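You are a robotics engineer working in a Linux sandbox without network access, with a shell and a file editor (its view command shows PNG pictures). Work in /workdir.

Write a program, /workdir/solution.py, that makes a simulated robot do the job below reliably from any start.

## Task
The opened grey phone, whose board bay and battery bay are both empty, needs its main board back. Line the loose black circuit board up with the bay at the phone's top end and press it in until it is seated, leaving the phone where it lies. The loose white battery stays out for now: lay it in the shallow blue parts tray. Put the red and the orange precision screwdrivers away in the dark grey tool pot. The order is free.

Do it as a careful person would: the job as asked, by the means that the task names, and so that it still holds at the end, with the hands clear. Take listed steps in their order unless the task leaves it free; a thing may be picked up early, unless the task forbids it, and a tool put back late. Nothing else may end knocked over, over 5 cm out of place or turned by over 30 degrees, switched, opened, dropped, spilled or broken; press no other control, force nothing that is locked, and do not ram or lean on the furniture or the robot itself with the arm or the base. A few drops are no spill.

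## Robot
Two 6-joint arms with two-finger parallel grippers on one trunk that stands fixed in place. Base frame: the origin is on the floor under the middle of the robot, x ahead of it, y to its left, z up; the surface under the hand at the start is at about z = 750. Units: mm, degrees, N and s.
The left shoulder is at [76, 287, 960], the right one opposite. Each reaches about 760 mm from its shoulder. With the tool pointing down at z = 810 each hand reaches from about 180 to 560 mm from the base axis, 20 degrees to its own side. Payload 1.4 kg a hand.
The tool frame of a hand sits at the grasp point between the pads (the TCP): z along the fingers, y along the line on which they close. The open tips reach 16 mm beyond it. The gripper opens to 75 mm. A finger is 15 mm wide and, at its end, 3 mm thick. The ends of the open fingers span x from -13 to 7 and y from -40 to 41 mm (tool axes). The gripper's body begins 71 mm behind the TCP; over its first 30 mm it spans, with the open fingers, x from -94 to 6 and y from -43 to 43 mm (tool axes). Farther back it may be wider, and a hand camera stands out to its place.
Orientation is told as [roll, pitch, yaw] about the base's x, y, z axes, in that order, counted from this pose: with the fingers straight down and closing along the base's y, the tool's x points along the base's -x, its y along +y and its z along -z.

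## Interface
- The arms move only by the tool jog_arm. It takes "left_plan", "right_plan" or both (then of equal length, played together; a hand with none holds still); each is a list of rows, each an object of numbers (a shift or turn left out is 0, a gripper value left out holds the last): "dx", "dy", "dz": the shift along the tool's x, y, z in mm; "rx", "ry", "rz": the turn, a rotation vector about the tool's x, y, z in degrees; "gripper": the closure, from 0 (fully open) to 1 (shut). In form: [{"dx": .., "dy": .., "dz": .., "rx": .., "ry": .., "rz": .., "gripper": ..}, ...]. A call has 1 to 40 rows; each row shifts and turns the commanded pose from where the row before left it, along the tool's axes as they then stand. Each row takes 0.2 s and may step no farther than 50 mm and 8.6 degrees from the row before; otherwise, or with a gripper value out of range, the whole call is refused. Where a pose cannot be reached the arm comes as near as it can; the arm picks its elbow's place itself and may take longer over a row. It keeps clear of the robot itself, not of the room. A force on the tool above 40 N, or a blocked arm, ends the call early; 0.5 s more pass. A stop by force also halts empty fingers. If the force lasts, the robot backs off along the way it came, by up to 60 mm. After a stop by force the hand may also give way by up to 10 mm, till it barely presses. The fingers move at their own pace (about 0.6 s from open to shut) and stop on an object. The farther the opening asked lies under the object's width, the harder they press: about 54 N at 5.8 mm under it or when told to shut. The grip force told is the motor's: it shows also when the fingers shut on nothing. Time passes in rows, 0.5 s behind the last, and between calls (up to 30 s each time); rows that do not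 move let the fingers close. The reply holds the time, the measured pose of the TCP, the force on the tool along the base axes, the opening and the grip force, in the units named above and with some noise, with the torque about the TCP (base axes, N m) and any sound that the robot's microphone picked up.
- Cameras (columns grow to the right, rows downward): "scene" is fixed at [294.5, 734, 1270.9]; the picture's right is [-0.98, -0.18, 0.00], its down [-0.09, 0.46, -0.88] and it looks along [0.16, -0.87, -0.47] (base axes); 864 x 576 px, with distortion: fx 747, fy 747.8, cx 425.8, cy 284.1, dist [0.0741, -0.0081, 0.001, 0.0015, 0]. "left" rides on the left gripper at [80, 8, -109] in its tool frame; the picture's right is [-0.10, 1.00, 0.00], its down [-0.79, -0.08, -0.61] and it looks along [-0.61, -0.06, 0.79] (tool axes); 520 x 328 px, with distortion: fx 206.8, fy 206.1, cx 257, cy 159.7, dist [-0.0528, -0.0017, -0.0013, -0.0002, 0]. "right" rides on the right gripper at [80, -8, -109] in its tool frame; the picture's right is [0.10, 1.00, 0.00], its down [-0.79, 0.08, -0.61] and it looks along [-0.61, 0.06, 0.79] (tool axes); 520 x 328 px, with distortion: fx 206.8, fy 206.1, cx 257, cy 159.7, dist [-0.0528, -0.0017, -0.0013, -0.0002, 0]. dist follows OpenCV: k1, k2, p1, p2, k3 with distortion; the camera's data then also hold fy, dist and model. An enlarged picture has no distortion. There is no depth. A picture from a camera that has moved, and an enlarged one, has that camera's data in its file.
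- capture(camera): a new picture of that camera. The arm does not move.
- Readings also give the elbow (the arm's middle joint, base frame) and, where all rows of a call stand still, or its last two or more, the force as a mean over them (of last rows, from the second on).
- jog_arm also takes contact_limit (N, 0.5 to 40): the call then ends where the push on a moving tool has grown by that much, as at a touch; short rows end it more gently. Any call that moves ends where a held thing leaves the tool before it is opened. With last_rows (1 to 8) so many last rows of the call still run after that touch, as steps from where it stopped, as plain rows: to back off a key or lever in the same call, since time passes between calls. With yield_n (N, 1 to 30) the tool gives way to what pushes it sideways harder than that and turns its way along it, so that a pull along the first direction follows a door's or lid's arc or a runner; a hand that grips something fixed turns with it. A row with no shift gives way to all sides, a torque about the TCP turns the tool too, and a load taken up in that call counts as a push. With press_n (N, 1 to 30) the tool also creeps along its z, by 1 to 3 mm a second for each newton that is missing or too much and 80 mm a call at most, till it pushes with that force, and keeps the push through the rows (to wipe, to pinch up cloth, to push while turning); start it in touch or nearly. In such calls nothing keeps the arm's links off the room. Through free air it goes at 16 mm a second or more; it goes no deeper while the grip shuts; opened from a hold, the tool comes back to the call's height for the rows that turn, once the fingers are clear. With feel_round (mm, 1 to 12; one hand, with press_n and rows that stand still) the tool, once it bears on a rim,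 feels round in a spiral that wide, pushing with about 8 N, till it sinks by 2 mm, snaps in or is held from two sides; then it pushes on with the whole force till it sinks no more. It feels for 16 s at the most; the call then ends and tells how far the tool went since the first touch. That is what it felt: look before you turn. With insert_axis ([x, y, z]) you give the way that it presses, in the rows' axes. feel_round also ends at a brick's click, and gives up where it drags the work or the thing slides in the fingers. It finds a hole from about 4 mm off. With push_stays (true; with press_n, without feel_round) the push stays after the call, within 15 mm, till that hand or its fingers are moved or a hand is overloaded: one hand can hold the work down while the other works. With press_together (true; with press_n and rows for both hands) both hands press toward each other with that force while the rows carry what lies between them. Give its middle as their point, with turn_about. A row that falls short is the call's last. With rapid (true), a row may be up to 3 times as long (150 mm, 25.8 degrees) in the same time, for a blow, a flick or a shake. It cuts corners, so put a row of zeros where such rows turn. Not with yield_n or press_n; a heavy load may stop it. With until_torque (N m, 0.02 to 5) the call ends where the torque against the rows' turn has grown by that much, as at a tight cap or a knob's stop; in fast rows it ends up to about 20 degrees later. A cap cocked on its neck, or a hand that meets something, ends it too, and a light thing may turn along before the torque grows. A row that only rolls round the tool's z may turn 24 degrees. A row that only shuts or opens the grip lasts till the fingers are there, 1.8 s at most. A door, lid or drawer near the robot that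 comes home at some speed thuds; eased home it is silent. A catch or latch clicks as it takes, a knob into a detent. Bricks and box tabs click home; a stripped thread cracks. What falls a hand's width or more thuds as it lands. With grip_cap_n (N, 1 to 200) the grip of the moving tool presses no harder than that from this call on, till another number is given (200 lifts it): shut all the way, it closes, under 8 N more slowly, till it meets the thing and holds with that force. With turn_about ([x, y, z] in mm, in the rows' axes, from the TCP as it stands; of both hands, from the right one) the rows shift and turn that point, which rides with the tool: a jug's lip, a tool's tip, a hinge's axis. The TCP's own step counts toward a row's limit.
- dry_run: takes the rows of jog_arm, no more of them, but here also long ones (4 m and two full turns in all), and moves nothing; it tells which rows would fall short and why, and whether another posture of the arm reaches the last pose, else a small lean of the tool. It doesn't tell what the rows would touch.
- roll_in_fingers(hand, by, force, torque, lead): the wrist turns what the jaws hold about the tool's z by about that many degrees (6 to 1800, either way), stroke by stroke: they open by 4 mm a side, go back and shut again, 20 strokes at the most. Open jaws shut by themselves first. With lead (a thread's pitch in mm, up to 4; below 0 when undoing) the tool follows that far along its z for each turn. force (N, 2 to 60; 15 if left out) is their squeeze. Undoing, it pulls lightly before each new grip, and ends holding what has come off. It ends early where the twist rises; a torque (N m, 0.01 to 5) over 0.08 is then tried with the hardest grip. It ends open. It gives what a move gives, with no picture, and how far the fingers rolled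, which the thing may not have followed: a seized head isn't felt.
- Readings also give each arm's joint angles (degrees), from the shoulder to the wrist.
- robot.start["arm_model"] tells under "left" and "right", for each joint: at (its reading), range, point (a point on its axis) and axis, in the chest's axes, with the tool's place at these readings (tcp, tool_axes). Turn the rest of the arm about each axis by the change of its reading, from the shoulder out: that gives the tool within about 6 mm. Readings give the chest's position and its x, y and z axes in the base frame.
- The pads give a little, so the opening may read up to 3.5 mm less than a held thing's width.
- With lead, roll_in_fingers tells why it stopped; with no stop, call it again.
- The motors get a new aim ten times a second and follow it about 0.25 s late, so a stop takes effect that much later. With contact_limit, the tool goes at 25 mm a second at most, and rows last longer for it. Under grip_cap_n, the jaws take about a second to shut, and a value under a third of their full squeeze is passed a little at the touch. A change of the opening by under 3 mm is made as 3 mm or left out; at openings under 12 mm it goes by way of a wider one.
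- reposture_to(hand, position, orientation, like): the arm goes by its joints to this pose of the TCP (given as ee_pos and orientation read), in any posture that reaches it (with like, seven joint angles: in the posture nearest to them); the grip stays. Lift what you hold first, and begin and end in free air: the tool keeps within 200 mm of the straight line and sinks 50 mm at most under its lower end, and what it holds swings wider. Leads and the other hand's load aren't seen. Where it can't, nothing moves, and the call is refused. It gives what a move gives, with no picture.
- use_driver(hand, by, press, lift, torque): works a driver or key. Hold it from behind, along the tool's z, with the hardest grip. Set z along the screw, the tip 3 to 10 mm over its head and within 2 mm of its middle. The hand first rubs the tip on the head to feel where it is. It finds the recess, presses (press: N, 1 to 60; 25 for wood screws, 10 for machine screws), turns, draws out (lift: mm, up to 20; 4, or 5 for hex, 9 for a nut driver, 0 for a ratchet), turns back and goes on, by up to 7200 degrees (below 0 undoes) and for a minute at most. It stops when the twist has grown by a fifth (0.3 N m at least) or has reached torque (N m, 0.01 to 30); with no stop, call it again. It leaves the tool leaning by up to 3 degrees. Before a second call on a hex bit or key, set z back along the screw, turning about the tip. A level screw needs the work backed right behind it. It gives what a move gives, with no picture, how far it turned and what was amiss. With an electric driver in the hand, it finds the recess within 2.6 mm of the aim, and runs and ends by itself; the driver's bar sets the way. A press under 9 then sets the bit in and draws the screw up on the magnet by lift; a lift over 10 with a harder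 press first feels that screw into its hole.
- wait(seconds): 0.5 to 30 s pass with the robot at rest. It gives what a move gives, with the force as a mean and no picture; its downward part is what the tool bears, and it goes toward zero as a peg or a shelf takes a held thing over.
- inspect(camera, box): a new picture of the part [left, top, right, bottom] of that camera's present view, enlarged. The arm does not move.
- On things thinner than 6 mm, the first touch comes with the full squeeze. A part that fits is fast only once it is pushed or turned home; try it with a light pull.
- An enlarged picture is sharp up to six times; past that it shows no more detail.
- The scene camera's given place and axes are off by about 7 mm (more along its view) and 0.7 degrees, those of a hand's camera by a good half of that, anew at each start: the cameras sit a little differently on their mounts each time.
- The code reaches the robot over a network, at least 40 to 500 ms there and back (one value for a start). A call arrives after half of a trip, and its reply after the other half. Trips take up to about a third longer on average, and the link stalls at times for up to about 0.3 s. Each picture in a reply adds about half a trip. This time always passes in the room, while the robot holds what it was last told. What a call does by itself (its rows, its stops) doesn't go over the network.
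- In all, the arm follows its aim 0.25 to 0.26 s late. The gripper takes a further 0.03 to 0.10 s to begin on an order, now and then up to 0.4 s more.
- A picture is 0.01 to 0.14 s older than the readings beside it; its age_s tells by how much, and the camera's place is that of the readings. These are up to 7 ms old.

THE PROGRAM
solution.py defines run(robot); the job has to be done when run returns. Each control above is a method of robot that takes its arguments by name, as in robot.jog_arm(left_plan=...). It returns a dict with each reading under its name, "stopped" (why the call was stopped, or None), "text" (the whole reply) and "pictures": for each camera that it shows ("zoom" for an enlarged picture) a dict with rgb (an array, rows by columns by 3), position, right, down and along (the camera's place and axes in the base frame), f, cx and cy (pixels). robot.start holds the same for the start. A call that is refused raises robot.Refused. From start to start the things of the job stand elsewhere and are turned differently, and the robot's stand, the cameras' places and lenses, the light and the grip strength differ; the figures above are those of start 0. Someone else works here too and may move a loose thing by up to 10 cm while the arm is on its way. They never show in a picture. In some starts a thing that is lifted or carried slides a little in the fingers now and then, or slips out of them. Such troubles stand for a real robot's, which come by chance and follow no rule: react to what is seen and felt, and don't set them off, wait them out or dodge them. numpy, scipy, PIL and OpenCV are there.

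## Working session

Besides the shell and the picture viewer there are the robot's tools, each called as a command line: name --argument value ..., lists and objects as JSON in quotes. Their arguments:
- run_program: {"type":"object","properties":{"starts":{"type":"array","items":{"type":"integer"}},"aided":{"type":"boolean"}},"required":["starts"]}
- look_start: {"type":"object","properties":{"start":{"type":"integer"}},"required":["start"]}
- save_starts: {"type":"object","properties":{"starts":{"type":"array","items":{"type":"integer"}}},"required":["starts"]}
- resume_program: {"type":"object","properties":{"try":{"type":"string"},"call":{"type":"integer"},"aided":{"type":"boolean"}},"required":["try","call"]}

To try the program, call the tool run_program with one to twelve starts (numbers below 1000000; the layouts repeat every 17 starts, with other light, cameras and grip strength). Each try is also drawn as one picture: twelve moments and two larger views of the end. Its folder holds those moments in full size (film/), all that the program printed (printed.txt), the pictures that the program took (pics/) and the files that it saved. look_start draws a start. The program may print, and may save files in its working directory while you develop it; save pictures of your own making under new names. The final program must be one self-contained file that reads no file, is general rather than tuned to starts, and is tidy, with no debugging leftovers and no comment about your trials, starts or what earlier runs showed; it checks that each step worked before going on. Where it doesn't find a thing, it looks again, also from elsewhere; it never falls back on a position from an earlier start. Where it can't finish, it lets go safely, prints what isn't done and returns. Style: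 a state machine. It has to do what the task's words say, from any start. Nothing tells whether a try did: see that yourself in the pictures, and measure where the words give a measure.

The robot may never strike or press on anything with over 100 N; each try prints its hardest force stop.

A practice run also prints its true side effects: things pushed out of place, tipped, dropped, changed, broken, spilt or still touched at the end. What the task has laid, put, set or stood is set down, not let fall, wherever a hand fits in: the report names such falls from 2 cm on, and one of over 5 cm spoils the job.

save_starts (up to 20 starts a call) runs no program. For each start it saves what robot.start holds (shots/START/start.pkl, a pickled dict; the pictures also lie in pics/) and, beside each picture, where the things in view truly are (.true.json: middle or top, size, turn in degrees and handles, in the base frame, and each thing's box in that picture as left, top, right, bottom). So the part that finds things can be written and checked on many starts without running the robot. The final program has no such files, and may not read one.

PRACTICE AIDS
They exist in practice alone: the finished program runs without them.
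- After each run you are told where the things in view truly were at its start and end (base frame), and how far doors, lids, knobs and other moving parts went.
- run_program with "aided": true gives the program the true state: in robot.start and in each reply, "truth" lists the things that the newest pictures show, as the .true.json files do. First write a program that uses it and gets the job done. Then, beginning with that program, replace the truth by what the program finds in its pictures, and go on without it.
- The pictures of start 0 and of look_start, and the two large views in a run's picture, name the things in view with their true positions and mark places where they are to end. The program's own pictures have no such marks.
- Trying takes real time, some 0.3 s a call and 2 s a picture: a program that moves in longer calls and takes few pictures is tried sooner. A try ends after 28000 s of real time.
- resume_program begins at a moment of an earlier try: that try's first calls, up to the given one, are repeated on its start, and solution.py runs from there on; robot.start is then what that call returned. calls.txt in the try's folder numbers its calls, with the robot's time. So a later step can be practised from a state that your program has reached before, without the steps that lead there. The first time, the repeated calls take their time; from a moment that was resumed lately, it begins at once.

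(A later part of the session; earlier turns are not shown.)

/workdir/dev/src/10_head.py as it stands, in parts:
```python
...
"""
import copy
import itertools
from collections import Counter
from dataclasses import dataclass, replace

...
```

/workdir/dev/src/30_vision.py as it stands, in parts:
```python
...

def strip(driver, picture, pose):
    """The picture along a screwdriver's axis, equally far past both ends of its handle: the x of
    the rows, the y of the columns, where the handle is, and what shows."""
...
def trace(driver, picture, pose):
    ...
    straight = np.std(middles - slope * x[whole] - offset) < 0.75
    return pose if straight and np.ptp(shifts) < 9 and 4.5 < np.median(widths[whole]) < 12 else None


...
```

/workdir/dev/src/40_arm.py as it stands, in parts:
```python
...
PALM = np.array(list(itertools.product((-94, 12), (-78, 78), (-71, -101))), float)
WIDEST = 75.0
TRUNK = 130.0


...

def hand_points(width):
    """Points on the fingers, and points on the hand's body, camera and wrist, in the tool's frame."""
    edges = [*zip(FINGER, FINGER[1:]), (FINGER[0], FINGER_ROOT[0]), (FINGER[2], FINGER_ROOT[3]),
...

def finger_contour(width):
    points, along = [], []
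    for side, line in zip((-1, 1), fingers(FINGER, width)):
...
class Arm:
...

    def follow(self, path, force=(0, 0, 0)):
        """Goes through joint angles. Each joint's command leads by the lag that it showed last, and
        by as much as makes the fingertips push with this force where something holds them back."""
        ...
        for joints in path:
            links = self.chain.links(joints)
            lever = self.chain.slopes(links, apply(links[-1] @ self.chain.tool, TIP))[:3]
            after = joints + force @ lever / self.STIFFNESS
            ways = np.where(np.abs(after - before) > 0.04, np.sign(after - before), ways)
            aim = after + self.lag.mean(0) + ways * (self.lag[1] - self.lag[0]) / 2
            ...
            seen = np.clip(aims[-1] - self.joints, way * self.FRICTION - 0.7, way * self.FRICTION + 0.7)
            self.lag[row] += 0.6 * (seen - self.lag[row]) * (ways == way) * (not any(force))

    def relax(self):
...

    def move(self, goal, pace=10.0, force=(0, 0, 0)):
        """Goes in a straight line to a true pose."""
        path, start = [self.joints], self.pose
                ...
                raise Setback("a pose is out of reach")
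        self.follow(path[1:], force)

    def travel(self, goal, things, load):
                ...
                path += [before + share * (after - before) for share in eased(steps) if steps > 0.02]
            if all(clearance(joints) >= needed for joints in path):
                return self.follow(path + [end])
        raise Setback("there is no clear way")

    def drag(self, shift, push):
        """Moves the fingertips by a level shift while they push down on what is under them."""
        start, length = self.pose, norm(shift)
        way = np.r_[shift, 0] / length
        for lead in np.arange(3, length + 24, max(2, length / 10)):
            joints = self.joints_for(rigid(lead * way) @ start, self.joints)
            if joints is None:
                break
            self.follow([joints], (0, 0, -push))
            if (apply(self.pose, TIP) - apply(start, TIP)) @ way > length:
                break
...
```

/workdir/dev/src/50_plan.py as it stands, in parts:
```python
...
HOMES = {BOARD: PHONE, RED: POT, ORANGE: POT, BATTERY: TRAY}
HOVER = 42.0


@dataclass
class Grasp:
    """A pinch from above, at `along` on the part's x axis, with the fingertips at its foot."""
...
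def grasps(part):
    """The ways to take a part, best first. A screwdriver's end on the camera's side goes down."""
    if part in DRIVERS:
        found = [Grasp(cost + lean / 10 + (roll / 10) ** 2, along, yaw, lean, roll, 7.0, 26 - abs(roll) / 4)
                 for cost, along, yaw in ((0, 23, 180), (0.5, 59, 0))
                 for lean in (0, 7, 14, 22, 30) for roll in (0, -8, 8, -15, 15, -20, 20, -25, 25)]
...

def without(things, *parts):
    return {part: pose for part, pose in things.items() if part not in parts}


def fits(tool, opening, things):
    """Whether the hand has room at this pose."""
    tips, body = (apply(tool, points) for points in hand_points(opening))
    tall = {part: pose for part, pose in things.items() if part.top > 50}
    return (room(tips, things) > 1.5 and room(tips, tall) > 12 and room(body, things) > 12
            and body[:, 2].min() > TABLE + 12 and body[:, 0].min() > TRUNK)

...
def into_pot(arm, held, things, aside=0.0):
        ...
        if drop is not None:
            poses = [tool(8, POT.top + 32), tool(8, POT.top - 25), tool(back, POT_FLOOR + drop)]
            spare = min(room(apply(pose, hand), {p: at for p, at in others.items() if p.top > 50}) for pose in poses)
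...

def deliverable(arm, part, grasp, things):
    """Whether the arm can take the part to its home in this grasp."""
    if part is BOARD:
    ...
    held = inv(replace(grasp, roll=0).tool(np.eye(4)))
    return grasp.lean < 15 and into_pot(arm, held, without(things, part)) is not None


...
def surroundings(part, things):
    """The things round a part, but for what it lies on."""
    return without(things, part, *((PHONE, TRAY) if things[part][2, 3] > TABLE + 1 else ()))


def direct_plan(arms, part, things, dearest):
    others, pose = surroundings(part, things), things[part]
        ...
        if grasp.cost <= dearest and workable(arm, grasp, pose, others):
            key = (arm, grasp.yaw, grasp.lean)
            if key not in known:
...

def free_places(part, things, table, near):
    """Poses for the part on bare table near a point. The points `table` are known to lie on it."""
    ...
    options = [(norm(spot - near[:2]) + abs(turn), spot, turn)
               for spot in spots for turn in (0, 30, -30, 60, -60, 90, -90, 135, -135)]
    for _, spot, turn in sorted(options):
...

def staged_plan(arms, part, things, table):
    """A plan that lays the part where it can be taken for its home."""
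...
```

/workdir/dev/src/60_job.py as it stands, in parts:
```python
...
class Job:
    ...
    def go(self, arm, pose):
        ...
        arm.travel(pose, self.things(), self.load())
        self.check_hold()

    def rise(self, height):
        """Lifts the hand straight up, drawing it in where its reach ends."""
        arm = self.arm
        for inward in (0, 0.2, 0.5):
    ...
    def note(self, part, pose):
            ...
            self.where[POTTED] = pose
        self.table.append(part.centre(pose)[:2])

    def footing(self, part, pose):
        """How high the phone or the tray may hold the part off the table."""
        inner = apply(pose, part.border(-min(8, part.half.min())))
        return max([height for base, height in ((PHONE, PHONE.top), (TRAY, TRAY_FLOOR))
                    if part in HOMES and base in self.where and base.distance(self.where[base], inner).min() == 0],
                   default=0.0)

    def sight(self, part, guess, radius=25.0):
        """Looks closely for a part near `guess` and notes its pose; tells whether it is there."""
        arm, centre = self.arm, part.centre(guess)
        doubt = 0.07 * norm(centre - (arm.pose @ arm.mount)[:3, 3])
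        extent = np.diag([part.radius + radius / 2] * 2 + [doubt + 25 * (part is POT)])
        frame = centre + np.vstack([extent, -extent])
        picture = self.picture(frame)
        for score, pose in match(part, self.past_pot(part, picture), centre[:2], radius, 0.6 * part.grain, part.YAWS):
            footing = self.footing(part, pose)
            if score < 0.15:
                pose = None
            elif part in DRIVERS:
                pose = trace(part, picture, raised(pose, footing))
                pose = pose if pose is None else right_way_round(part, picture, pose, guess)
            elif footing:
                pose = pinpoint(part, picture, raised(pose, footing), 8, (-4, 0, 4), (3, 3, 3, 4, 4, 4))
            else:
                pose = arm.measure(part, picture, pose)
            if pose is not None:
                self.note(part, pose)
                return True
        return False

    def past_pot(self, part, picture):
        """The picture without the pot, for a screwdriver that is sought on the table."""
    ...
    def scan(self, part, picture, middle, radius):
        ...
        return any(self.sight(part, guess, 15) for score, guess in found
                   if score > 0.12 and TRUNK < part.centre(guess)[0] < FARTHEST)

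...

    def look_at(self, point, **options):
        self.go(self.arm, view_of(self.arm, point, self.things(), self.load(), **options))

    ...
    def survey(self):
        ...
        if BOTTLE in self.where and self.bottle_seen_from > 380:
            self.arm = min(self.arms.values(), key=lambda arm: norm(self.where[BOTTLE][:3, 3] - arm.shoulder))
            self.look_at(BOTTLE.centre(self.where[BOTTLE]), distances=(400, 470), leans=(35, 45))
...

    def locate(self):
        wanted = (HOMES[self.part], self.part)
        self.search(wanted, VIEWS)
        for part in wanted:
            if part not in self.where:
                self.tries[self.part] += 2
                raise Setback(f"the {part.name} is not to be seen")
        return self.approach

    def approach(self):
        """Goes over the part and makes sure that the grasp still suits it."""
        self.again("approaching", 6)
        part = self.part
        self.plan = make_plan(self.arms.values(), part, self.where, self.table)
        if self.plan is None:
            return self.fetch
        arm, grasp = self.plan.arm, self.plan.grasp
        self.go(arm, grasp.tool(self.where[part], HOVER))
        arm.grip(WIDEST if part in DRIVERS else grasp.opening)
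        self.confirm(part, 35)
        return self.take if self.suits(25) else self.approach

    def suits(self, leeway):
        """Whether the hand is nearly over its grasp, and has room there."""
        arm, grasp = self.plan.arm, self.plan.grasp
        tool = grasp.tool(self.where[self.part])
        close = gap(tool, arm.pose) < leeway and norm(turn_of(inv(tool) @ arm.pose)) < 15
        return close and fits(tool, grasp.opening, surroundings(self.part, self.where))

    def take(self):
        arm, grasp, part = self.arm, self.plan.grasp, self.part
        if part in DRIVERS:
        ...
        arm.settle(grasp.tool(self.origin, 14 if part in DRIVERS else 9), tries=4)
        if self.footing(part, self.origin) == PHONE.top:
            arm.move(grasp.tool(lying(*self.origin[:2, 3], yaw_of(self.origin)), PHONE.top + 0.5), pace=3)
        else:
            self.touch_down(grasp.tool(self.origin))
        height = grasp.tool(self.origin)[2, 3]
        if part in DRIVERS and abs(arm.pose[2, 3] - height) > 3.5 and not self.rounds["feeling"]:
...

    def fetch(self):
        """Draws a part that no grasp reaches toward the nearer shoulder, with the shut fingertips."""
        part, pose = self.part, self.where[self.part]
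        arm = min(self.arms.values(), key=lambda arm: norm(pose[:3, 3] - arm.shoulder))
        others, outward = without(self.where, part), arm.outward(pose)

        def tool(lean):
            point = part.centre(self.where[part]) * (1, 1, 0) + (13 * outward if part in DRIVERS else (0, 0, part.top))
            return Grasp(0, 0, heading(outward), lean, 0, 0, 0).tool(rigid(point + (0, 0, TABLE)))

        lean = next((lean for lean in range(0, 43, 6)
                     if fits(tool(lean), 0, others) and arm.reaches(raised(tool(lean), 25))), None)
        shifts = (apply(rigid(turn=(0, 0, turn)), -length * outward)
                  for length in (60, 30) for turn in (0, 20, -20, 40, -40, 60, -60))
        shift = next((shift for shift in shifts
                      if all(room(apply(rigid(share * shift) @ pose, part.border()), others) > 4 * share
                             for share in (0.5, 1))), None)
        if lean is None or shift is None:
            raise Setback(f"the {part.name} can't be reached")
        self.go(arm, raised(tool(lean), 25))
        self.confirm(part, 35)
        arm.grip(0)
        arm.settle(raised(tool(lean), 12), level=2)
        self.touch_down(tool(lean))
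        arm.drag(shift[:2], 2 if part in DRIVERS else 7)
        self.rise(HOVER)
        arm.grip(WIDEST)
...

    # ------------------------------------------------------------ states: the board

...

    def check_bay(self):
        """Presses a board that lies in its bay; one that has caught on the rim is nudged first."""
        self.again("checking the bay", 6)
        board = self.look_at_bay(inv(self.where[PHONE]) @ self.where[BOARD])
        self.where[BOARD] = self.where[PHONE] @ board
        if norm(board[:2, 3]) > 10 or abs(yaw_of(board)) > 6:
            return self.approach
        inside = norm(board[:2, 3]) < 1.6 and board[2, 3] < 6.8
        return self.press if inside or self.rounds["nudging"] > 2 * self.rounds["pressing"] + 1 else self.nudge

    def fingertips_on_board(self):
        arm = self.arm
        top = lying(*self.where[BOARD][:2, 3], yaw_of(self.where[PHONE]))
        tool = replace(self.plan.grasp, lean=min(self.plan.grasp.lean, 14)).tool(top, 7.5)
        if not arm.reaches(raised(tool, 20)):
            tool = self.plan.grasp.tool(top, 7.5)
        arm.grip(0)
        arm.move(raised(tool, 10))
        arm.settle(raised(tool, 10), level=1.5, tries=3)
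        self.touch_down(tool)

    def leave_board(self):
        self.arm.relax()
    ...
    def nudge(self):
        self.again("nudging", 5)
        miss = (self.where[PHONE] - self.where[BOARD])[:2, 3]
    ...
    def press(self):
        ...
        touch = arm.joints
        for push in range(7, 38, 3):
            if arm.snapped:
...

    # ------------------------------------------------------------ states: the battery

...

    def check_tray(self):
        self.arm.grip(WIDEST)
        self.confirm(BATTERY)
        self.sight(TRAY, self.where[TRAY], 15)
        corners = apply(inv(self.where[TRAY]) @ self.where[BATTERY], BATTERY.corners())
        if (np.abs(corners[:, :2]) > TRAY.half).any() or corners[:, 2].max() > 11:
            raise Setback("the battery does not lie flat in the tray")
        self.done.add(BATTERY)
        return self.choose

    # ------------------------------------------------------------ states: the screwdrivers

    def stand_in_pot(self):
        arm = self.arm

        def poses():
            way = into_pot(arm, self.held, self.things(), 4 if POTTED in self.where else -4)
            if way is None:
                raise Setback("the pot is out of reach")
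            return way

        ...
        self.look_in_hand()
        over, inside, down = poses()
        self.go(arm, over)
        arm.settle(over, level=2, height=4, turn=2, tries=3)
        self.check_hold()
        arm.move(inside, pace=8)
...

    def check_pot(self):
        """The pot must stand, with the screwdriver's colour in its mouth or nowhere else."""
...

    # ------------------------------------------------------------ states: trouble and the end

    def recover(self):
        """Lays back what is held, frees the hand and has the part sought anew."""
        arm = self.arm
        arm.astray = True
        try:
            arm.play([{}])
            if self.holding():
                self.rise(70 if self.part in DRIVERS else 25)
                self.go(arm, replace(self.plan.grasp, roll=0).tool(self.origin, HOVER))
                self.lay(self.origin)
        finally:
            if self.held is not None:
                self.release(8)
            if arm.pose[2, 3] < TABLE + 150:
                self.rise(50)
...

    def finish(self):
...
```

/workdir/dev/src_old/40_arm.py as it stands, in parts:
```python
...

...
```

```bash
cd /workdir/dev; cat > /tmp/e1.py <<'P'
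from ed import edit
edit('src/10_head.py',("import copy\nimport itertools\n","import copy\nimport functools\nimport itertools\n"))
edit('src/30_vision.py',
("""    return pose if straight and np.ptp(shifts) < 9 and 4.5 < np.median(widths[whole]) < 12 else None
""","""    return pose if straight and -22 < shifts[-1] - shifts[0] < 12 and 3 < np.median(widths[whole]) < 12 else None
"""),
("""def strip(driver, picture, pose):
""","""def find_propped(part, picture, flat, height):
    \"\"\"Finds a part near `flat` that lies level at this height, or leans on something.\"\"\"
    leans = [rigid((0, 0, 8), turn) for turn in ((14, 0, 0), (-14, 0, 0), (0, 14, 0), (0, -14, 0))]
    poses = (pinpoint(part, picture, flat @ guess, 10, (-4, 0, 4), (3, 3, 4, 6, 6, 4))
             for guess in [rigid((0, 0, height)), *leans])
    return next((pose for pose in poses if pose is not None), None)


def strip(driver, picture, pose):
"""))
edit('src/40_arm.py',
("""WIDEST = 75.0
TRUNK = 130.0
""","""WIDEST = 75.0
CHEST_FRONT, PEDESTAL_FRONT, PEDESTAL_TOP = 115.0, 160.0, 855.0
"""),
("""def hand_points(width):
""","""@functools.lru_cache(maxsize=64)
def hand_points(width):
"""),
("""def finger_contour(width):
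""","""def off_trunk(tool):
    \"\"\"Whether the hand is clear of the robot's own body at this pose.\"\"\"
    x, _, z = apply(tool, hand_points(0)[1]).T
    return (x > np.where(z < PEDESTAL_TOP, PEDESTAL_FRONT, CHEST_FRONT)).all()


def finger_contour(width):
"""),
("""    def follow(self, path, force=(0, 0, 0)):
""","""    def leading(self, joints, force):
        \"\"\"The joint commands that make the fingertips push with this force from these angles.\"\"\"
        links = self.chain.links(joints)
        lever = self.chain.slopes(links, apply(links[-1] @ self.chain.tool, TIP))[:3]
        return joints + force @ lever / self.STIFFNESS

    def follow(self, path, force=(0, 0, 0)):
"""),
("""            links = self.chain.links(joints)
            lever = self.chain.slopes(links, apply(links[-1] @ self.chain.tool, TIP))[:3]
            after = joints + force @ lever / self.STIFFNESS
""","""            after = self.leading(joints, force)
"""),
("""            self.lag[row] += 0.6 * (seen - self.lag[row]) * (ways == way) * (not any(force))
""","""            self.lag[row] += 0.6 * (seen - self.lag[row]) * (ways == way) * (not any(force) and not self.astray)
"""),
("""    def move(self, goal, pace=10.0, force=(0, 0, 0)):
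""","""    def move(self, goal, pace=10.0):
"""),
("        self.follow(path[1:], force)\n","        self.follow(path[1:])\n"),
("""            if all(clearance(joints) >= needed for joints in path):
                return self.follow(path + [end])
        raise Setback("there is no clear way")
""","""            if all(clearance(joints) >= needed for joints in path):
                break
        else:
            raise Setback("there is no clear way")
        self.follow(path + [end])
        if self.astray:
            self.restate()
            self.move(goal)
"""),
("""        \"\"\"Moves the fingertips by a level shift while they push down on what is under them.\"\"\"
        start, length = self.pose, norm(shift)
        way = np.r_[shift, 0] / length
        for lead in np.arange(3, length + 24, max(2, length / 10)):
            joints = self.joints_for(rigid(lead * way) @ start, self.joints)
            if joints is None:
                break
""","""        \"\"\"Moves the fingertips by a level shift while they push down on what is under them.\"\"\"
        start, length = self.pose, norm(shift)
        way = np.r_[shift[:2], 0] / length
        for lead in np.arange(3, length + 24, max(2, length / 10)):
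            sunk = np.clip(self.pose[2, 3] - start[2, 3], -12, 0)
            joints = self.joints_for(raised(rigid(lead * way), sunk) @ start, self.joints)
            if joints is None or self.astray:
                break
"""))
edit('src/50_plan.py',
("""    \"\"\"The ways to take a part, best first. A screwdriver's end on the camera's side goes down.\"\"\"
""","""    \"\"\"The ways to take a part, best first. A screwdriver goes into the pot tip first, held at its
    waist; the other grasps serve to lay it elsewhere.\"\"\"
"""),
("for cost, along, yaw in ((0, 23, 180), (0.5, 59, 0))","for cost, along, yaw in ((0, WAIST, 180), (0.2, 44, 0), (0.4, 44, 180))"),
("HOVER = 42.0\n","HOVER = 42.0\nWAIST = 23.0\nHARDEST_PUSH = 37\n"),
("body[:, 2].min() > TABLE + 12 and body[:, 0].min() > TRUNK)","body[:, 2].min() > TABLE + 12 and off_trunk(tool))"),
("poses = [tool(8, POT.top + 32), tool(8, POT.top - 25), tool(back, POT_FLOOR + drop)]",
 "poses = [tool(13, POT.top + 32), tool(13, POT.top - 25), tool(back, POT_FLOOR + drop)]"),
("""    return grasp.lean < 15 and into_pot(arm, held, without(things, part)) is not None
""","""    return grasp.along == WAIST and grasp.lean < 15 and into_pot(arm, held, without(things, part)) is not None
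"""),
("""    \"\"\"The things round a part, but for what it lies on.\"\"\"
    return without(things, part, *((PHONE, TRAY) if things[part][2, 3] > TABLE + 1 else ()))
""","""    \"\"\"The things round a part, but for the phone where the part lies on it.\"\"\"
    return without(things, part, PHONE if over(PHONE, part, things[part], things) else None)
"""),
("""def without(things, *parts):
    return {part: pose for part, pose in things.items() if part not in parts}
""","""def without(things, *parts):
    return {part: pose for part, pose in things.items() if part not in parts}


def over(base, part, pose, things):
    \"\"\"Whether the middle of a part at this pose is over another thing.\"\"\"
    return base in things and base.distance(things[base], [part.centre(pose)])[0] == 0
"""),
("key = (arm, grasp.yaw, grasp.lean)","key = (arm, grasp.along, grasp.yaw, grasp.lean)"),
("for turn in (0, 30, -30, 60, -60, 90, -90, 135, -135)]","for turn in (0, 30, -30, 60, -60, 90, -90, 120, -120, 150, -150)]"),
("""def deliverable(arm, part, grasp, things):
""","""def onto_board(arm, grasp, board):
    \"\"\"A tool pose for the shut fingertips on the board, like the grasp, that bears a hard push.\"\"\"
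    for turn, lean in itertools.product((0, 35, -35), (min(grasp.lean, 14), 0, -8, grasp.lean)):
        tool = replace(grasp, yaw=grasp.yaw + turn, lean=lean).tool(board, 7.5)
        if arm.reaches(raised(tool, 20), tool):
            if off_trunk(arm.pose_at(arm.leading(arm.joints_for(tool, arm.seed), (0, 0, -HARDEST_PUSH)))):
                return tool
    raise Setback("the board can't be pressed")


def deliverable(arm, part, grasp, things):
"""))
s=open('src/50_plan.py').read()
s+='''

def freeing_shifts(arm, part, things):
    """Level shifts that bring a part into the arm's easy reach and away from other things, best first."""
    options = []
    for length, turn in itertools.product((30, 60), range(0, 360, 20)):
        shift = apply(rigid(turn=(0, 0, turn)), length * arm.outward(things[part]))
        pose = rigid(shift) @ things[part]
        spare = room(apply(pose, part.border()) * (1, 1, 0), without(things, part))
        if spare > 4:
            options.append((abs(norm((part.centre(pose) - arm.shoulder)[:2]) - 400) + 3 * max(25 - spare, 0), shift))
    return [shift for _, shift in sorted(options, key=lambda option: option[0])]


def drag_plan(arm, part, pose, others, shifts):
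    """The first of these shifts by which the shut fingertips can take a part along, and the tool's
    pose at the start: on top of a flat part, or on the table behind a screwdriver."""
    for shift in shifts[:12]:
        across = pose[:3, 1] @ shift / norm(shift)
        if part not in DRIVERS:
            points = [part.centre(pose)]
        else:
            points = [apply(pose, (x, -17 * np.sign(across), 0)) for x in (45, 20, 70, 5, 90) if abs(across) > 0.5]
            shift = shift * (1 + 10 / norm(shift))
        for point, turn, lean in itertools.product(points, (0, 40, -40), range(0, 43, 7)):
            tool = Grasp(0, 0, heading(arm.outward(pose)) + turn, lean, 0, 0, 0).tool(rigid(point))
            if fits(tool, 0, others) and fits(rigid(shift) @ tool, 0, others) and arm.reaches(raised(tool, 25), tool):
                return shift, tool
    raise Setback(f"the {part.name} can't be reached")
'''
open('src/50_plan.py','w').write(s)

s=open('src/60_job.py').read()
def swap(a,b,new):
    global s
    i=s.index(a); j=s.index(b,i); s=s[:i]+new+s[j:]
swap("    def footing(self","    def past_pot",'''    def footing(self, part, pose):
        """How high the phone or the tray holds the part off the table."""
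        return max([height for base, height in ((PHONE, PHONE.top), (TRAY, TRAY_FLOOR))
                    if part in HOMES and over(base, part, pose, self.where)], default=0.0)

    def sight(self, part, guess, radius=25.0):
        """Looks closely for a part near `guess` and notes its pose; tells whether it is there."""
        centre = part.centre(guess)
        doubt = 0.07 * norm(centre - (self.arm.pose @ self.arm.mount)[:3, 3])
        extent = np.diag([part.radius + radius / 2] * 2 + [doubt + 25 * (part is POT)])
        picture = self.picture(centre + np.vstack([extent, -extent]))
        for score, pose in match(part, self.past_pot(part, picture), centre[:2], radius, 0.6 * part.grain, part.YAWS):
            pose = self.refine(part, picture, pose, guess) if score > 0.15 else None
            if pose is not None:
                self.note(part, pose)
                return True
        return False

    def refine(self, part, picture, flat, guess):
        """The exact pose of a part that seems to lie flat on the table here, or None."""
        footing = self.footing(part, flat)
        if part in DRIVERS:
            pose = trace(part, picture, raised(flat, footing))
            return pose if pose is None else right_way_round(part, picture, pose, guess)
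        pose = None if footing else self.arm.measure(part, picture, flat)
        if pose is None and part in HOMES and room(apply(flat, part.border()), without(self.where, part)) < 12:
            return find_propped(part, picture, flat, footing)
        return pose

''')
s=s.replace("score > 0.12 and TRUNK < part.centre(guess)[0] < FARTHEST","score > 0.12 and PEDESTAL_FRONT < part.centre(guess)[0] < FARTHEST")
s=s.replace('''    def look_at(self, point, **options):
''','''    def nearer_arm(self, part):
        return min(self.arms.values(), key=lambda arm: norm(part.centre(self.where[part]) - arm.shoulder))

    def look_at(self, point, **options):
''')
s=s.replace("self.arm = min(self.arms.values(), key=lambda arm: norm(self.where[BOTTLE][:3, 3] - arm.shoulder))","self.arm = self.nearer_arm(BOTTLE)")
swap("    def locate(self","    def suits",'''    def locate(self):
        part, home = self.part, HOMES[self.part]
        self.search((home, part), VIEWS)
        if home is POT and POT in self.where and part not in self.where:
            self.arm = self.nearer_arm(POT)
            return self.check_pot
        for thing in (home, part):
            if thing not in self.where:
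                self.tries[part] += 2
                raise Setback(f"the {thing.name} is not to be seen")
        return self.approach

    def approach(self):
        """Goes over the part and makes sure that the grasp still suits it."""
        self.again("approaching", 8)
        part, pose = self.part, self.where[self.part]
        if part is BATTERY and over(TRAY, part, pose, self.where):
            self.arm = self.nearer_arm(TRAY)
            self.look_at(TRAY.centre(self.where[TRAY]), leans=(0, 14, 26, 38))
            return self.check_tray
        leans = pose[2, 2] < np.cos(np.radians(3)) and not self.footing(part, pose)
        self.plan = None if leans else make_plan(self.arms.values(), part, self.where, self.table)
        if self.plan is None:
            return self.fetch
        arm, grasp = self.plan.arm, self.plan.grasp
        self.go(arm, grasp.tool(pose, HOVER))
        arm.grip(WIDEST if part in DRIVERS else grasp.opening)
        self.confirm(part, 35)
        return self.take if self.suits(25) else self.approach

''')
s=s.replace('''        if self.footing(part, self.origin) == PHONE.top:
            arm.move(grasp.tool(lying(*self.origin[:2, 3], yaw_of(self.origin)), PHONE.top + 0.5), pace=3)
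        else:
            self.touch_down(grasp.tool(self.origin))
''','''        if self.footing(part, self.origin):
            arm.move(grasp.tool(lying(*self.origin[:2, 3], yaw_of(self.origin)), PHONE.top + 0.5), pace=3)
        else:
            self.touch_down(grasp.tool(self.origin))
''')
s=s.replace('''        self.check_hold()
        self.rise(HOVER - 10)
''','''        arm.snapped = False
        self.check_hold()
        self.rise(HOVER - 10)
''')
swap("    def fetch(self","    # ------------------------------------------------------------ states: the board",'''    def fetch(self):
        """Drags a part that no grasp suits to where it lies flat, free and nearer."""
        self.arm = self.nearer_arm(self.part)
        self.drag_part(freeing_shifts(self.arm, self.part, self.where), without(self.where, self.part))
        self.confirm(self.part, 65)
        return self.approach

    def drag_part(self, shifts, others):
        arm, part, before = self.arm, self.part, self.where[self.part]
        shift, tool = drag_plan(arm, part, before, others, shifts)
        self.go(arm, raised(tool, 25))
        self.confirm(part, 35)
        moved = part.centre(self.where[part]) - part.centre(before)
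        if norm(moved) > 25:
            return
        tool = rigid(moved) @ tool
        arm.grip(0)
        arm.settle(raised(tool, 12), level=2)
        self.touch_down(tool)
        arm.drag(shift, 2 if part in DRIVERS else 7)
        arm.relax()
        self.rise(HOVER)
        arm.grip(WIDEST)
        self.where[part] = rigid(shift) @ self.where[part]

''')
swap("    def check_bay(self","    def leave_board",'''    def check_bay(self):
        """Has a board that lies in its bay pressed till it is seated; one on the rim is nudged first."""
        board = self.look_at_bay(inv(self.where[PHONE]) @ self.where[BOARD])
        self.where[BOARD] = self.where[PHONE] @ board
        miss, height, presses = norm(board[:2, 3]), board[2, 3], self.rounds["pressing"]
        if miss > 10 or abs(yaw_of(board)) > 6:
            return self.approach
        if miss < 4 and (self.arm.snapped or presses and height < BAY_FLOOR):
            self.done.add(BOARD)
            return self.choose
        nudges_due = presses if miss < 1.6 and height < 6.8 else 2 * presses + 2
        return self.nudge if self.rounds["nudging"] < nudges_due else self.press

    def fingertips_on_board(self):
        arm = self.arm
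        tool = onto_board(arm, self.plan.grasp, lying(*self.where[BOARD][:2, 3], yaw_of(self.where[PHONE])))
        arm.grip(0)
        arm.move(raised(tool, 10))
        arm.settle(raised(tool, 10), level=1.5, tries=3)
        self.touch_down(tool)

''')
s=s.replace('self.again("nudging", 5)','self.again("nudging", 6)')
swap("        for push in range(7, 38, 3):","    # ------------------------------------------------------------ states: the battery",'''        for push in range(7, HARDEST_PUSH + 1, 3):
            if not (arm.snapped or arm.astray):
                arm.follow([touch] * 2, (0, 0, -push))
        self.leave_board()
        return self.check_bay

''')
swap("    def check_tray(self","    # ------------------------------------------------------------ states: the screwdrivers",'''    def check_tray(self):
        self.arm.grip(WIDEST)
        self.sight(TRAY, self.where[TRAY], 15)
        self.confirm(BATTERY, 35)
        if not over(TRAY, BATTERY, self.where[BATTERY], self.where):
            return self.approach
        corners = apply(inv(self.where[TRAY]) @ self.where[BATTERY], BATTERY.corners())
        if (np.abs(corners[:, :2]) > TRAY.half).any() or corners[:, 2].max() > 10:
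            return self.slide_in
        self.done.add(BATTERY)
        return self.choose

    def slide_in(self):
        """Drags a battery that leans on the tray's wall toward the tray's middle."""
        self.again("sliding the battery in", 3)
        miss = (self.where[TRAY] - self.where[BATTERY])[:3, 3] * (1, 1, 0)
        self.drag_part([miss], without(self.where, BATTERY, TRAY))
        return self.check_tray

''')
s=s.replace('''        over, inside, down = poses()
        self.go(arm, over)
        arm.settle(over, level=2, height=4, turn=2, tries=3)
''','''        above, inside, down = poses()
        self.go(arm, above)
        arm.settle(above, level=2, height=4, turn=2, tries=3)
''')
s=s.replace('''        self.check_hold()
        self.release(9)
''','''        self.check_hold()
        if self.handle_shows():
            raise Setback(f"the {self.part.name} has missed the pot")
        self.release(9)
''')
swap("    def check_pot(self","    # ------------------------------------------------------------ states: trouble",'''    def handle_shows(self):
        """Whether the lower end of the held screwdriver's handle is in view, not behind the pot's wall."""
        pose = self.arm.pose @ self.held
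        x, _, handle, _ = strip(self.part, self.arm.picture(apply(pose, self.part.corners(12))), pose)
        return (handle[x > 50].sum(1) > 6).sum() > 14

    def check_pot(self):
        """The pot must stand with the screwdriver's colour in its mouth; else that is sought round it."""
        part = self.part
        self.arm.grip(WIDEST)
        for leans in ((15, 25, 35, 45), (35, 45)):
            self.look_at(POT.centre(self.where[POT]), leans=leans)
            self.confirm(POT)
            if shows_in_pot(part, self.arm, self.where[POT]):
                self.done.add(part)
                return self.choose
            if self.scan(part, self.picture(), self.where[POT][:2, 3], 130):
                return self.approach
        self.tries[part] += 1
        raise Setback(f"the {part.name} is not seen in the pot")

''')
swap("    def recover(self","    def finish",'''    def recover(self):
        """Lays back what is still held, frees the hand and has the part sought anew."""
        arm, part = self.arm, self.part
        arm.astray = True
        try:
            if self.held is not None:
                arm.grip(0, SQUEEZE[part])
                lost = arm.pose @ self.held
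                self.where[part] = lying(*part.centre(lost)[:2], yaw_of(lost)) @ rigid((*-part.middle, 0))
            if self.held is not None and arm.width > 0.4:
                self.plan.grasp = replace(self.plan.grasp, roll=0, width=arm.width)
                self.rise(100 if part in DRIVERS else 25)
                self.go(arm, self.plan.grasp.tool(self.origin, HOVER))
                self.lay(self.origin)
        finally:
            if self.held is not None:
                self.release(8)
            if arm.pose[2, 3] < TABLE + 150:
                self.rise(50)
            arm.grip(WIDEST)
        if part in self.where:
            self.confirm(part, 40)
        return self.choose

''')
open('src/60_job.py','w').write(s)
edit('wrap.py',("lay_in_tray check_tray","lay_in_tray check_tray slide_in"),
("_hook(Job,'touch_down'","_hook(Job,'handle_shows',lambda r,job:say('  handle_shows',r))\n_hook(globals(),'drag_plan',lambda r,*a:say('  drag',r[0],PT(r[1])))\n_hook(Job,'touch_down'"))
P
python3 /tmp/e1.py; cat p1.py
```

```text
from lib import *
import json
SH={0:(0,0),1:(0,50),2:(50,50),3:(-50,100),4:(150,50),5:(-50,50),6:(50,0),7:(-50,100),8:(0,-50),9:(-50,-50),10:(100,0),11:(50,100),12:(0,-50),13:(50,0),14:(0,0),15:(-50,0),16:(0,50)}
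def layout(s):
    T={}
    for c in('scene','left','right'):
        for t in json.load(open(f'/workdir/shots/{s}/pics/000_{c}.true.json'))['things']:
            if 'centre' in t: T[t['name']]=t
    g=lambda n:[v for k,v in T.items() if n in k][0]
    S=rigid((*SH[s],0))
    return {PHONE:S@lying(332,-30,0),BOARD:S@lying(469,110,0),BATTERY:S@lying(480,-149,0),RED:S@lying(298,206,0),ORANGE:S@lying(464,-70,96)@rigid((-51,0,0)),BOTTLE:S@lying(588,379,0),POT:lying(*g('pot')['centre'][:2],0),TRAY:lying(*g('tray')['centre'][:2],g('tray')['yaw'])}
class R: pass
if __name__=='__main__':
  for s in range(17):
    r=R(); r.start=pickle.load(open(f'/workdir/shots/{s}/start.pkl','rb'))
    A=[Arm(r,h) for h in SIDES]; W=layout(s); table=[p.centre(v)[:2] for p,v in W.items()]; out=[]; t0=time.time()
    for part in HOMES:
        p=make_plan(A,part,W,table)
        o='None' if p is None else '%s y%d l%d r%d'%(p.arm.side[0],p.grasp.yaw,p.grasp.lean,p.grasp.roll)
        if p and p.stop is not None: o+=' stop(%d,%d,%d)'%(*part.centre(p.stop)[:2],yaw_of(p.stop))
        elif p and part in DRIVERS:
            held=inv(replace(p.grasp,roll=0).tool(np.eye(4))); ps=into_pot(p.arm,held,without(W,part)); T=ps[-1]
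            o+=' pot(yaw %d lean %d low %d)'%(heading(T[:3,2])-heading(W[POT][:3,3]-p.arm.shoulder),np.degrees(np.arccos(-T[2,2])),apply(T@held,[(0,0,4.5),(102,0,4.5)])[:,2].min()-757)
        out.append(o); W.pop(part)
    print(s,' | '.join(out),'%.1fs'%(time.time()-t0))Traceback (most recent call last):
  File "/tmp/e1.py", line 1, in <module>
    from ed import edit
ModuleNotFoundError: No module named 'ed'
```

```bash
cd /workdir/dev; cp /tmp/e1.py e1.py; python3 e1.py && rm e1.py; sed -i "s/o='None' if p is None else '%s y%d l%d r%d'%(p.arm.side\[0\],/o='None' if p is None else '%s a%d y%d l%d r%d'%(p.arm.side[0],p.grasp.along,/" p1.py; python3 p1.py
```

```text
0 l a0 y0 l7 r0 | r a23 y180 l0 r-8 pot(yaw 0 lean 72 low 4) | r a23 y180 l0 r0 pot(yaw 0 lean 72 low 4) | r a0 y90 l0 r0 0.4s
1 l a0 y0 l0 r0 | l a44 y0 l0 r0 stop(456,228,59) | r a44 y0 l0 r0 stop(406,28,96) | r a0 y90 l0 r0 8.1s
2 l a0 y0 l20 r0 | l a44 y0 l0 r0 stop(456,249,59) | r a44 y0 l7 r-8 stop(456,24,96) | r a0 y270 l0 r0 7.5s
3 l a0 y0 l0 r0 | l a44 y0 l14 r0 stop(406,338,59) | l a23 y180 l0 r0 pot(yaw 11 lean 59 low 8) | r a0 y90 l0 r0 4.3s
4 l a0 y0 l26 r0 | l a44 y0 l0 r0 stop(531,248,59) | None | None 23.6s
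5 l a0 y270 l0 r0 | r a23 y180 l0 r-15 pot(yaw 0 lean 66 low 4) | r a23 y180 l0 r0 pot(yaw 0 lean 66 low 4) | r a0 y90 l0 r0 0.6s
6 l a0 y0 l7 r0 | l a44 y0 l0 r0 stop(454,162,59) | r a23 y180 l0 r0 stop(454,12,96) | r a0 y90 l0 r0 7.9s
7 l a0 y0 l7 r0 | l a44 y0 l14 r0 stop(406,326,59) | l a23 y180 l0 r0 pot(yaw 0 lean 59 low 8) | r a0 y90 l0 r0 3.3s
8 l a0 y0 l0 r0 | l a44 y0 l0 r0 stop(406,78,-29) | r a23 y180 l0 r0 pot(yaw 0 lean 72 low 4) | r a0 y90 l0 r0 2.6s
9 r a0 y0 l7 r0 | r a23 y180 l0 r0 pot(yaw 0 lean 59 low 8) | r a23 y180 l0 r0 pot(yaw 0 lean 59 low 8) | r a0 y90 l0 r0 0.2s
10 l a0 y0 l20 r0 | l a44 y0 l0 r0 stop(481,187,59) | r a44 y0 l22 r-8 stop(456,87,96) | None 7.2s
11 l a0 y0 l0 r0 | l a44 y0 l0 r0 stop(481,306,-59) | l a44 y180 l7 r8 stop(456,56,96) | r a0 y270 l0 r0 7.1s
12 l a0 y0 l0 r0 | l a44 y0 l0 r0 stop(406,85,-29) | r a23 y180 l0 r0 pot(yaw 0 lean 72 low 4) | r a0 y90 l0 r0 2.3s
13 l a0 y0 l7 r0 | l a44 y0 l0 r0 stop(456,169,59) | r a23 y180 l0 r0 stop(406,69,126) | r a0 y90 l0 r0 7.6s
14 l a0 y0 l20 r0 | r a23 y180 l0 r-8 pot(yaw 0 lean 66 low 4) | r a23 y180 l0 r0 pot(yaw 0 lean 66 low 4) | r a0 y90 l0 r0 0.4s
15 l a0 y0 l7 r0 | r a23 y180 l0 r-8 pot(yaw 0 lean 66 low 4) | r a23 y180 l0 r0 pot(yaw 0 lean 66 low 4) | r a0 y90 l0 r0 0.3s
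16 l a0 y0 l0 r0 | l a44 y0 l14 r0 stop(456,212,59) | r a44 y0 l0 r0 stop(406,37,96) | r a0 y90 l0 r0 6.0s
```

```bash
cd /workdir/dev; cat > e1.py <<'P'
from ed import edit
edit('src/50_plan.py',("((0, WAIST, 180), (0.2, 44, 0), (0.4, 44, 180))","((0, WAIST, 180), (0.2, 44, 0), (0.4, WAIST, 0), (0.4, 44, 180))"))
s=open('src/50_plan.py').read()
def swap(a,b,new):
    global s
    i=s.index(a); j=s.index(b,i); s=s[:i]+new+s[j:]
swap("def deliverable(","@dataclass\nclass Plan",'''def deliverable(arm, part, grasp, things):
    """Whether the arm can take the part to its home in this grasp, with some reach to spare."""
    home = HOMES[part]
    things = {**without(things, part), home: rigid(10 * arm.outward(things[home])) @ things[home]}
    if part is BOARD:
        return workable(arm, grasp, raised(things[PHONE], PHONE.top), without(things, PHONE))
    if part is BATTERY:
        return into_tray(arm, grasp, things) is not None
    return grasp.along == WAIST and grasp.yaw == 180 and grasp.lean < 15 and (
        into_pot(arm, inv(replace(grasp, roll=0).tool(np.eye(4))), things) is not None)


''')
swap("def direct_plan(","def free_places",'''def homeward_plans(arms, part, things):
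    """The plans by which the part could be taken home, wherever it lay; best first."""
    arms = sorted(arms, key=lambda arm: sum(norm(things[p][:3, 3] - arm.shoulder) for p in (part, HOMES[part])))
    plans, known = [], {}
    for grasp, arm in itertools.product(grasps(part), arms):
        key = (arm, grasp.along, grasp.yaw, grasp.lean)
        if key not in known:
            known[key] = deliverable(arm, part, grasp, things)
        if known[key]:
            plans.append(Plan(arm, grasp))
    return plans


def workable_plans(plans, pose, things, dearest=np.inf):
    return (plan for plan in plans if plan.grasp.cost <= dearest and workable(plan.arm, plan.grasp, pose, things))


''')
swap("def staged_plan(","def freeing_shifts",'''def staged_plan(arms, part, things, table, homeward):
    """A plan that lays the part where one of the `homeward` plans suits it well."""
    others = without(things, part)
    takes = (Plan(arm, grasp) for grasp, arm in itertools.product(grasps(part), arms))
    takes = list(itertools.islice(workable_plans(takes, things[part], surroundings(part, things)), 12))
    if not (takes and homeward):
        return None
    near = homeward[0].arm.shoulder + 410 * homeward[0].arm.outward(things[part])
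    for stop in itertools.islice(free_places(part, things, table, near), 200):
        easy = workable_plans(homeward, stop, others, homeward[0].grasp.cost + 0.1)
        if any(has_leeway(plan, part, stop, others) for plan in easy):
            for take in takes:
                if workable(take.arm, replace(take.grasp, roll=0), stop, others):
                    return replace(take, stop=stop)
    return None


def has_leeway(plan, part, pose, things):
    """Whether the plan still works for the part a little turned either way."""
    return all(workable(plan.arm, plan.grasp, pose @ rigid(turn=(0, 0, turn)), things) for turn in (-10, 10))


def make_plan(arms, part, things, table):
    homeward = homeward_plans(arms, part, things)
    direct = next(workable_plans(homeward, things[part], surroundings(part, things)), None)
    if direct and direct.grasp.cost < 3.8:
        return direct
    return staged_plan(arms, part, things, table, homeward) or direct


''')
s=s.replace("has_leeway(plan, part, stop, others)","has_leeway(plan, stop, others)").replace("def has_leeway(plan, part, pose, things)","def has_leeway(plan, pose, things)")
open('src/50_plan.py','w').write(s)
P
python3 e1.py; python3 p1.py
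```

```text
0 l a0 y0 l7 r0 | r a23 y180 l0 r-8 pot(yaw 0 lean 72 low 4) | r a23 y180 l0 r0 pot(yaw 0 lean 72 low 4) | r a0 y90 l0 r0 1.1s
1 l a0 y0 l0 r0 | l a44 y0 l0 r0 stop(456,228,59) | r a44 y0 l0 r0 stop(406,28,96) | r a0 y90 l0 r0 2.5s
2 l a0 y0 l20 r0 | l a44 y0 l0 r0 stop(456,249,59) | r a23 y0 l14 r0 stop(456,49,96) | r a0 y270 l0 r0 3.1s
3 l a0 y0 l0 r0 | l a23 y0 l7 r0 stop(406,288,90) | l a23 y180 l0 r0 pot(yaw 11 lean 59 low 8) | r a0 y90 l0 r0 2.5s
4 l a0 y0 l26 r0 | l a44 y0 l0 r0 stop(531,223,59) | None | None 7.9s
5 l a0 y270 l0 r0 | r a23 y180 l0 r-15 pot(yaw 0 lean 66 low 4) | r a23 y180 l0 r0 pot(yaw 0 lean 66 low 4) | r a0 y90 l0 r0 1.0s
6 l a0 y0 l7 r0 | l a44 y0 l0 r0 stop(454,162,59) | r a23 y0 l7 r0 stop(404,87,96) | r a0 y90 l0 r0 2.6s
7 l a0 y0 l7 r0 | l a23 y0 l7 r0 stop(381,326,-59) | l a23 y180 l0 r0 pot(yaw 0 lean 59 low 8) | r a0 y90 l0 r0 2.2s
8 l a0 y0 l0 r0 | l a44 y0 l0 r0 stop(406,78,-29) | r a23 y180 l0 r0 pot(yaw 0 lean 72 low 4) | r a0 y90 l0 r0 1.8s
9 r a0 y0 l7 r0 | r a23 y180 l0 r0 pot(yaw 0 lean 59 low 8) | r a23 y180 l0 r0 pot(yaw 0 lean 59 low 8) | r a0 y90 l0 r0 0.8s
10 l a0 y0 l20 r0 | l a44 y0 l0 r0 stop(481,187,59) | r a44 y0 l22 r-8 stop(456,87,96) | None 3.3s
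11 l a0 y0 l0 r0 | l a44 y0 l0 r0 stop(481,306,-90) | l a44 y180 l7 r8 stop(456,56,96) | r a0 y270 l0 r0 3.3s
12 l a0 y0 l0 r0 | l a44 y0 l0 r0 stop(406,85,59) | r a44 y0 l0 r0 stop(356,35,96) | r a0 y90 l0 r0 2.4s
13 l a0 y0 l7 r0 | l a44 y0 l0 r0 stop(456,169,59) | r a23 y0 l7 r0 stop(431,69,96) | r a0 y90 l0 r0 2.6s
14 l a0 y0 l20 r0 | r a23 y180 l0 r-8 pot(yaw 0 lean 66 low 4) | r a23 y180 l0 r0 pot(yaw 0 lean 66 low 4) | r a0 y90 l0 r0 1.0s
15 l a0 y0 l7 r0 | r a23 y180 l0 r-8 pot(yaw 0 lean 66 low 4) | r a23 y180 l0 r0 pot(yaw 0 lean 66 low 4) | r a0 y90 l0 r0 0.9s
16 l a0 y0 l0 r0 | l a23 y0 l7 r0 stop(456,212,59) | r a44 y0 l0 r0 stop(406,37,96) | r a0 y90 l0 r0 2.3s
```

```bash
cd /workdir/dev; cat > p2.py <<'P'
from p1 import *
s=4
r=R(); r.start=pickle.load(open(f'/workdir/shots/{s}/start.pkl','rb'))
A=[Arm(r,h) for h in SIDES]; W=layout(s); table=[p.centre(v)[:2] for p,v in W.items()]
W.pop(BOARD);W.pop(RED)
for yaw in (90,96):
  W[ORANGE]=lying(614,-20,yaw)@rigid((-51,0,0))
  for g in grasps(ORANGE):
    for a in A:
        t=g.tool(W[ORANGE])
        if a.reaches(raised(t,HOVER),t): print(yaw,a.side,g,fits(t,g.opening,surroundings(ORANGE,W)))
t0=time.time()
for part in (ORANGE,BATTERY):
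    a=A[1]; sh=freeing_shifts(a,part,W); print(np.array(sh[:4])); d=drag_plan(a,part,W[part],without(W,part),sh); print(d[0],d[1][:3,3],d[1][:3,2],time.time()-t0); W.pop(part)
P
python3 p2.py | tail -24
```

```text
96 right Grasp(cost=7.2, along=44, yaw=0, lean=30, roll=-20, width=7.0, opening=21.0) True
96 right Grasp(cost=7.35, along=23.0, yaw=0, lean=7, roll=-25, width=7.0, opening=19.75) True
96 right Grasp(cost=7.35, along=44, yaw=180, lean=7, roll=25, width=7.0, opening=19.75) True
96 right Grasp(cost=7.4, along=23.0, yaw=0, lean=30, roll=-20, width=7.0, opening=21.0) True
96 right Grasp(cost=7.65, along=23.0, yaw=180, lean=14, roll=25, width=7.0, opening=19.75) False
96 right Grasp(cost=7.85, along=44, yaw=0, lean=14, roll=-25, width=7.0, opening=19.75) True
96 right Grasp(cost=8.05, along=23.0, yaw=0, lean=14, roll=-25, width=7.0, opening=19.75) True
96 right Grasp(cost=8.05, along=44, yaw=180, lean=14, roll=25, width=7.0, opening=19.75) True
96 right Grasp(cost=8.65, along=44, yaw=0, lean=22, roll=-25, width=7.0, opening=19.75) True
96 right Grasp(cost=8.85, along=23.0, yaw=0, lean=22, roll=-25, width=7.0, opening=19.75) True
96 left Grasp(cost=9.25, along=23.0, yaw=180, lean=30, roll=25, width=7.0, opening=19.75) True
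96 right Grasp(cost=9.45, along=44, yaw=0, lean=30, roll=-25, width=7.0, opening=19.75) True
96 right Grasp(cost=9.65, along=23.0, yaw=0, lean=30, roll=-25, width=7.0, opening=19.75) True
96 left Grasp(cost=9.65, along=44, yaw=180, lean=30, roll=25, width=7.0, opening=19.75) True
[[-55.51 -22.77   0.  ]
 [-59.95  -2.41   0.  ]
 [-57.16  18.24   0.  ]
 [-44.38 -40.38   0.  ]]
[-64.77 -26.56   0.  ] [626.17 -26.39 766.31] [ 0.62  0.25 -0.74] 0.05863523483276367
[[-56.18  21.08   0.  ]
 [-60.     0.59   0.  ]
 [-30.     0.3    0.  ]
 [-45.58  39.02   0.  ]]
[-56.18  21.08   0.  ] [ 626.44 -100.25  770.89] [ 0.54  0.19 -0.82] 0.11423754692077637
```

```bash
cd /workdir/dev; python3 - <<'P'
from ed import edit
edit('src/60_job.py',("self.table.append(part.centre(pose)[:2])","self.table.extend(apply(pose, part.corners())[:, :2])"))
edit('p1.py',("table=[p.centre(v)[:2] for p,v in W.items()]","table=[c[:2] for p,v in W.items() if p is not BOTTLE for c in apply(v,p.corners())]"))
edit('src/50_plan.py',("surroundings(part, things)), 12))","surroundings(part, things)), 24))"),("table, near), 200)","table, near), 400)"))
P
python3 p1.py
```

```text
0 l a0 y0 l7 r0 | r a23 y180 l0 r-8 pot(yaw 0 lean 72 low 4) | r a23 y180 l0 r0 pot(yaw 0 lean 72 low 4) | r a0 y90 l0 r0 1.1s
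1 l a0 y0 l0 r0 | l a44 y0 l0 r0 stop(455,233,59) | r a44 y0 l0 r0 stop(405,33,96) | r a0 y90 l0 r0 2.8s
2 l a0 y0 l20 r0 | l a44 y0 l0 r0 stop(455,229,59) | r a23 y0 l14 r0 stop(455,54,96) | r a0 y270 l0 r0 3.3s
3 l a0 y0 l0 r0 | l a23 y0 l7 r0 stop(380,315,-59) | l a23 y180 l0 r0 pot(yaw 11 lean 59 low 8) | r a0 y90 l0 r0 3.2s
4 l a0 y0 l26 r0 | l a44 y0 l0 r0 stop(480,222,59) | r a44 y0 l30 r-20 stop(430,147,96) | None 5.3s
5 l a0 y270 l0 r0 | r a23 y180 l0 r-15 pot(yaw 0 lean 66 low 4) | r a23 y180 l0 r0 pot(yaw 0 lean 66 low 4) | r a0 y90 l0 r0 1.1s
6 l a0 y0 l7 r0 | l a23 y0 l0 r0 stop(455,184,59) | r a23 y0 l0 r0 stop(355,84,96) | r a0 y90 l0 r0 3.0s
7 l a0 y0 l7 r0 | l a23 y0 l0 r0 stop(405,235,59) | l a23 y180 l0 r0 pot(yaw 0 lean 59 low 8) | r a0 y90 l0 r0 2.9s
8 l a0 y0 l0 r0 | l a44 y0 l0 r0 stop(405,77,-29) | r a23 y180 l0 r0 pot(yaw 0 lean 72 low 4) | r a0 y90 l0 r0 1.9s
9 r a0 y0 l7 r0 | r a23 y180 l0 r0 pot(yaw 0 lean 59 low 8) | r a23 y180 l0 r0 pot(yaw 0 lean 59 low 8) | r a0 y90 l0 r0 0.8s
10 l a0 y0 l20 r0 | l a44 y0 l0 r0 stop(455,196,59) | r a23 y0 l7 r-8 stop(380,96,96) | None 3.6s
11 l a0 y0 l0 r0 | l a44 y0 l0 r0 stop(480,294,-90) | l a44 y180 l7 r8 stop(455,69,96) | r a0 y270 l0 r0 3.7s
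12 l a0 y0 l0 r0 | l a44 y0 l0 r0 stop(405,87,59) | r a44 y0 l0 r0 stop(330,37,96) | r a0 y90 l0 r0 2.4s
13 l a0 y0 l7 r0 | l a44 y0 l0 r0 stop(455,169,59) | r a23 y0 l0 r0 stop(355,94,96) | r a0 y90 l0 r0 2.8s
14 l a0 y0 l20 r0 | r a23 y180 l0 r-8 pot(yaw 0 lean 66 low 4) | r a23 y180 l0 r0 pot(yaw 0 lean 66 low 4) | r a0 y90 l0 r0 0.9s
15 l a0 y0 l7 r0 | r a23 y180 l0 r-8 pot(yaw 0 lean 66 low 4) | r a23 y180 l0 r0 pot(yaw 0 lean 66 low 4) | r a0 y90 l0 r0 0.8s
16 l a0 y0 l0 r0 | l a23 y0 l7 r0 stop(455,211,59) | r a44 y0 l0 r0 stop(405,36,96) | r a0 y90 l0 r0 2.6s
```

```bash
cd /workdir; cat > dev/s.py <<'P'
import sys,glob,re
AB={'main board':'B','red screwdriver':'R','orange screwdriver':'O','battery':'T'}
for d in sorted(glob.glob(f'/workdir/runs/{sys.argv[1]}*')):
    out=[];last=None
    for l in open(d+'/dev.txt'):
        m=re.match(r' *(\d+) ([A-Z_]{4,}) ?(.*)',l)
        if m and m[2]=='PRINT': out.append('\n   %s PRINT %s\n   '%(m[1],m[3][:110]))
        elif m:
            if m[2] in('SURVEY','LOCATE') and AB.get(m[3])==last: continue
            if AB.get(m[3])!=last: last=AB.get(m[3]); out.append('| %s@%s:'%(last,m[1]))
            if m[2]!='LOCATE': out.append({'APPROACH':'a','TAKE':'t','LINE_UP':'lu','CHECK_BAY':'cb','PRESS':'p','STAND_IN_POT':'pot','CHECK_POT':'cp','LAY_NEARER':'ln','LAY_IN_TRAY':'tray','CHECK_TRAY':'ct'}.get(m[2],m[2]))
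        elif '!!' in l and 'snap' not in l and 'stopped' not in l: out.append('<%s>'%l.strip()[:70])
        elif 'snap' in l: out.append('snap%.0f'%float(l.split(',')[-1].strip(' ]\n')))
        elif re.search('hand False',l): out.append('(h-)')
        elif re.search('shows False|handle_shows True',l): out.append('(%s)'%l.strip())
        elif re.search(' sight .* NO',l) and last: out.append('n')
        elif 'Traceback' in l or 'Error' in l: out.append(l)
    print(d.split('/')[-1],' '.join(out))
P
sed -i "s/if extra: say/extra+=[l[:150] for l in r['text'].split('\\\\n') if 'out of reach' in l and n=='jog_arm']\n            if extra: say/" dev/wrap.py; sed -n 14,21p dev/wrap.py; dev/mk.sh wrap
```

```text
        def f(**k):
            r=getattr(s._r,n)(**k); LOG.append((n,dict(k),r))
            extra=[l for l in r['text'].split('\n') if n=='jog_arm' and not l.startswith(('left','right','chest','clock','stops so'))]
            extra+=[l[:150] for l in r['text'].split('\n') if 'out of reach' in l and n=='jog_arm']
            if extra: say('   !!',extra, r.get(JOB[0].arm.side+'_wrist_force'))
            return r
        return f
JOB=[None]
```

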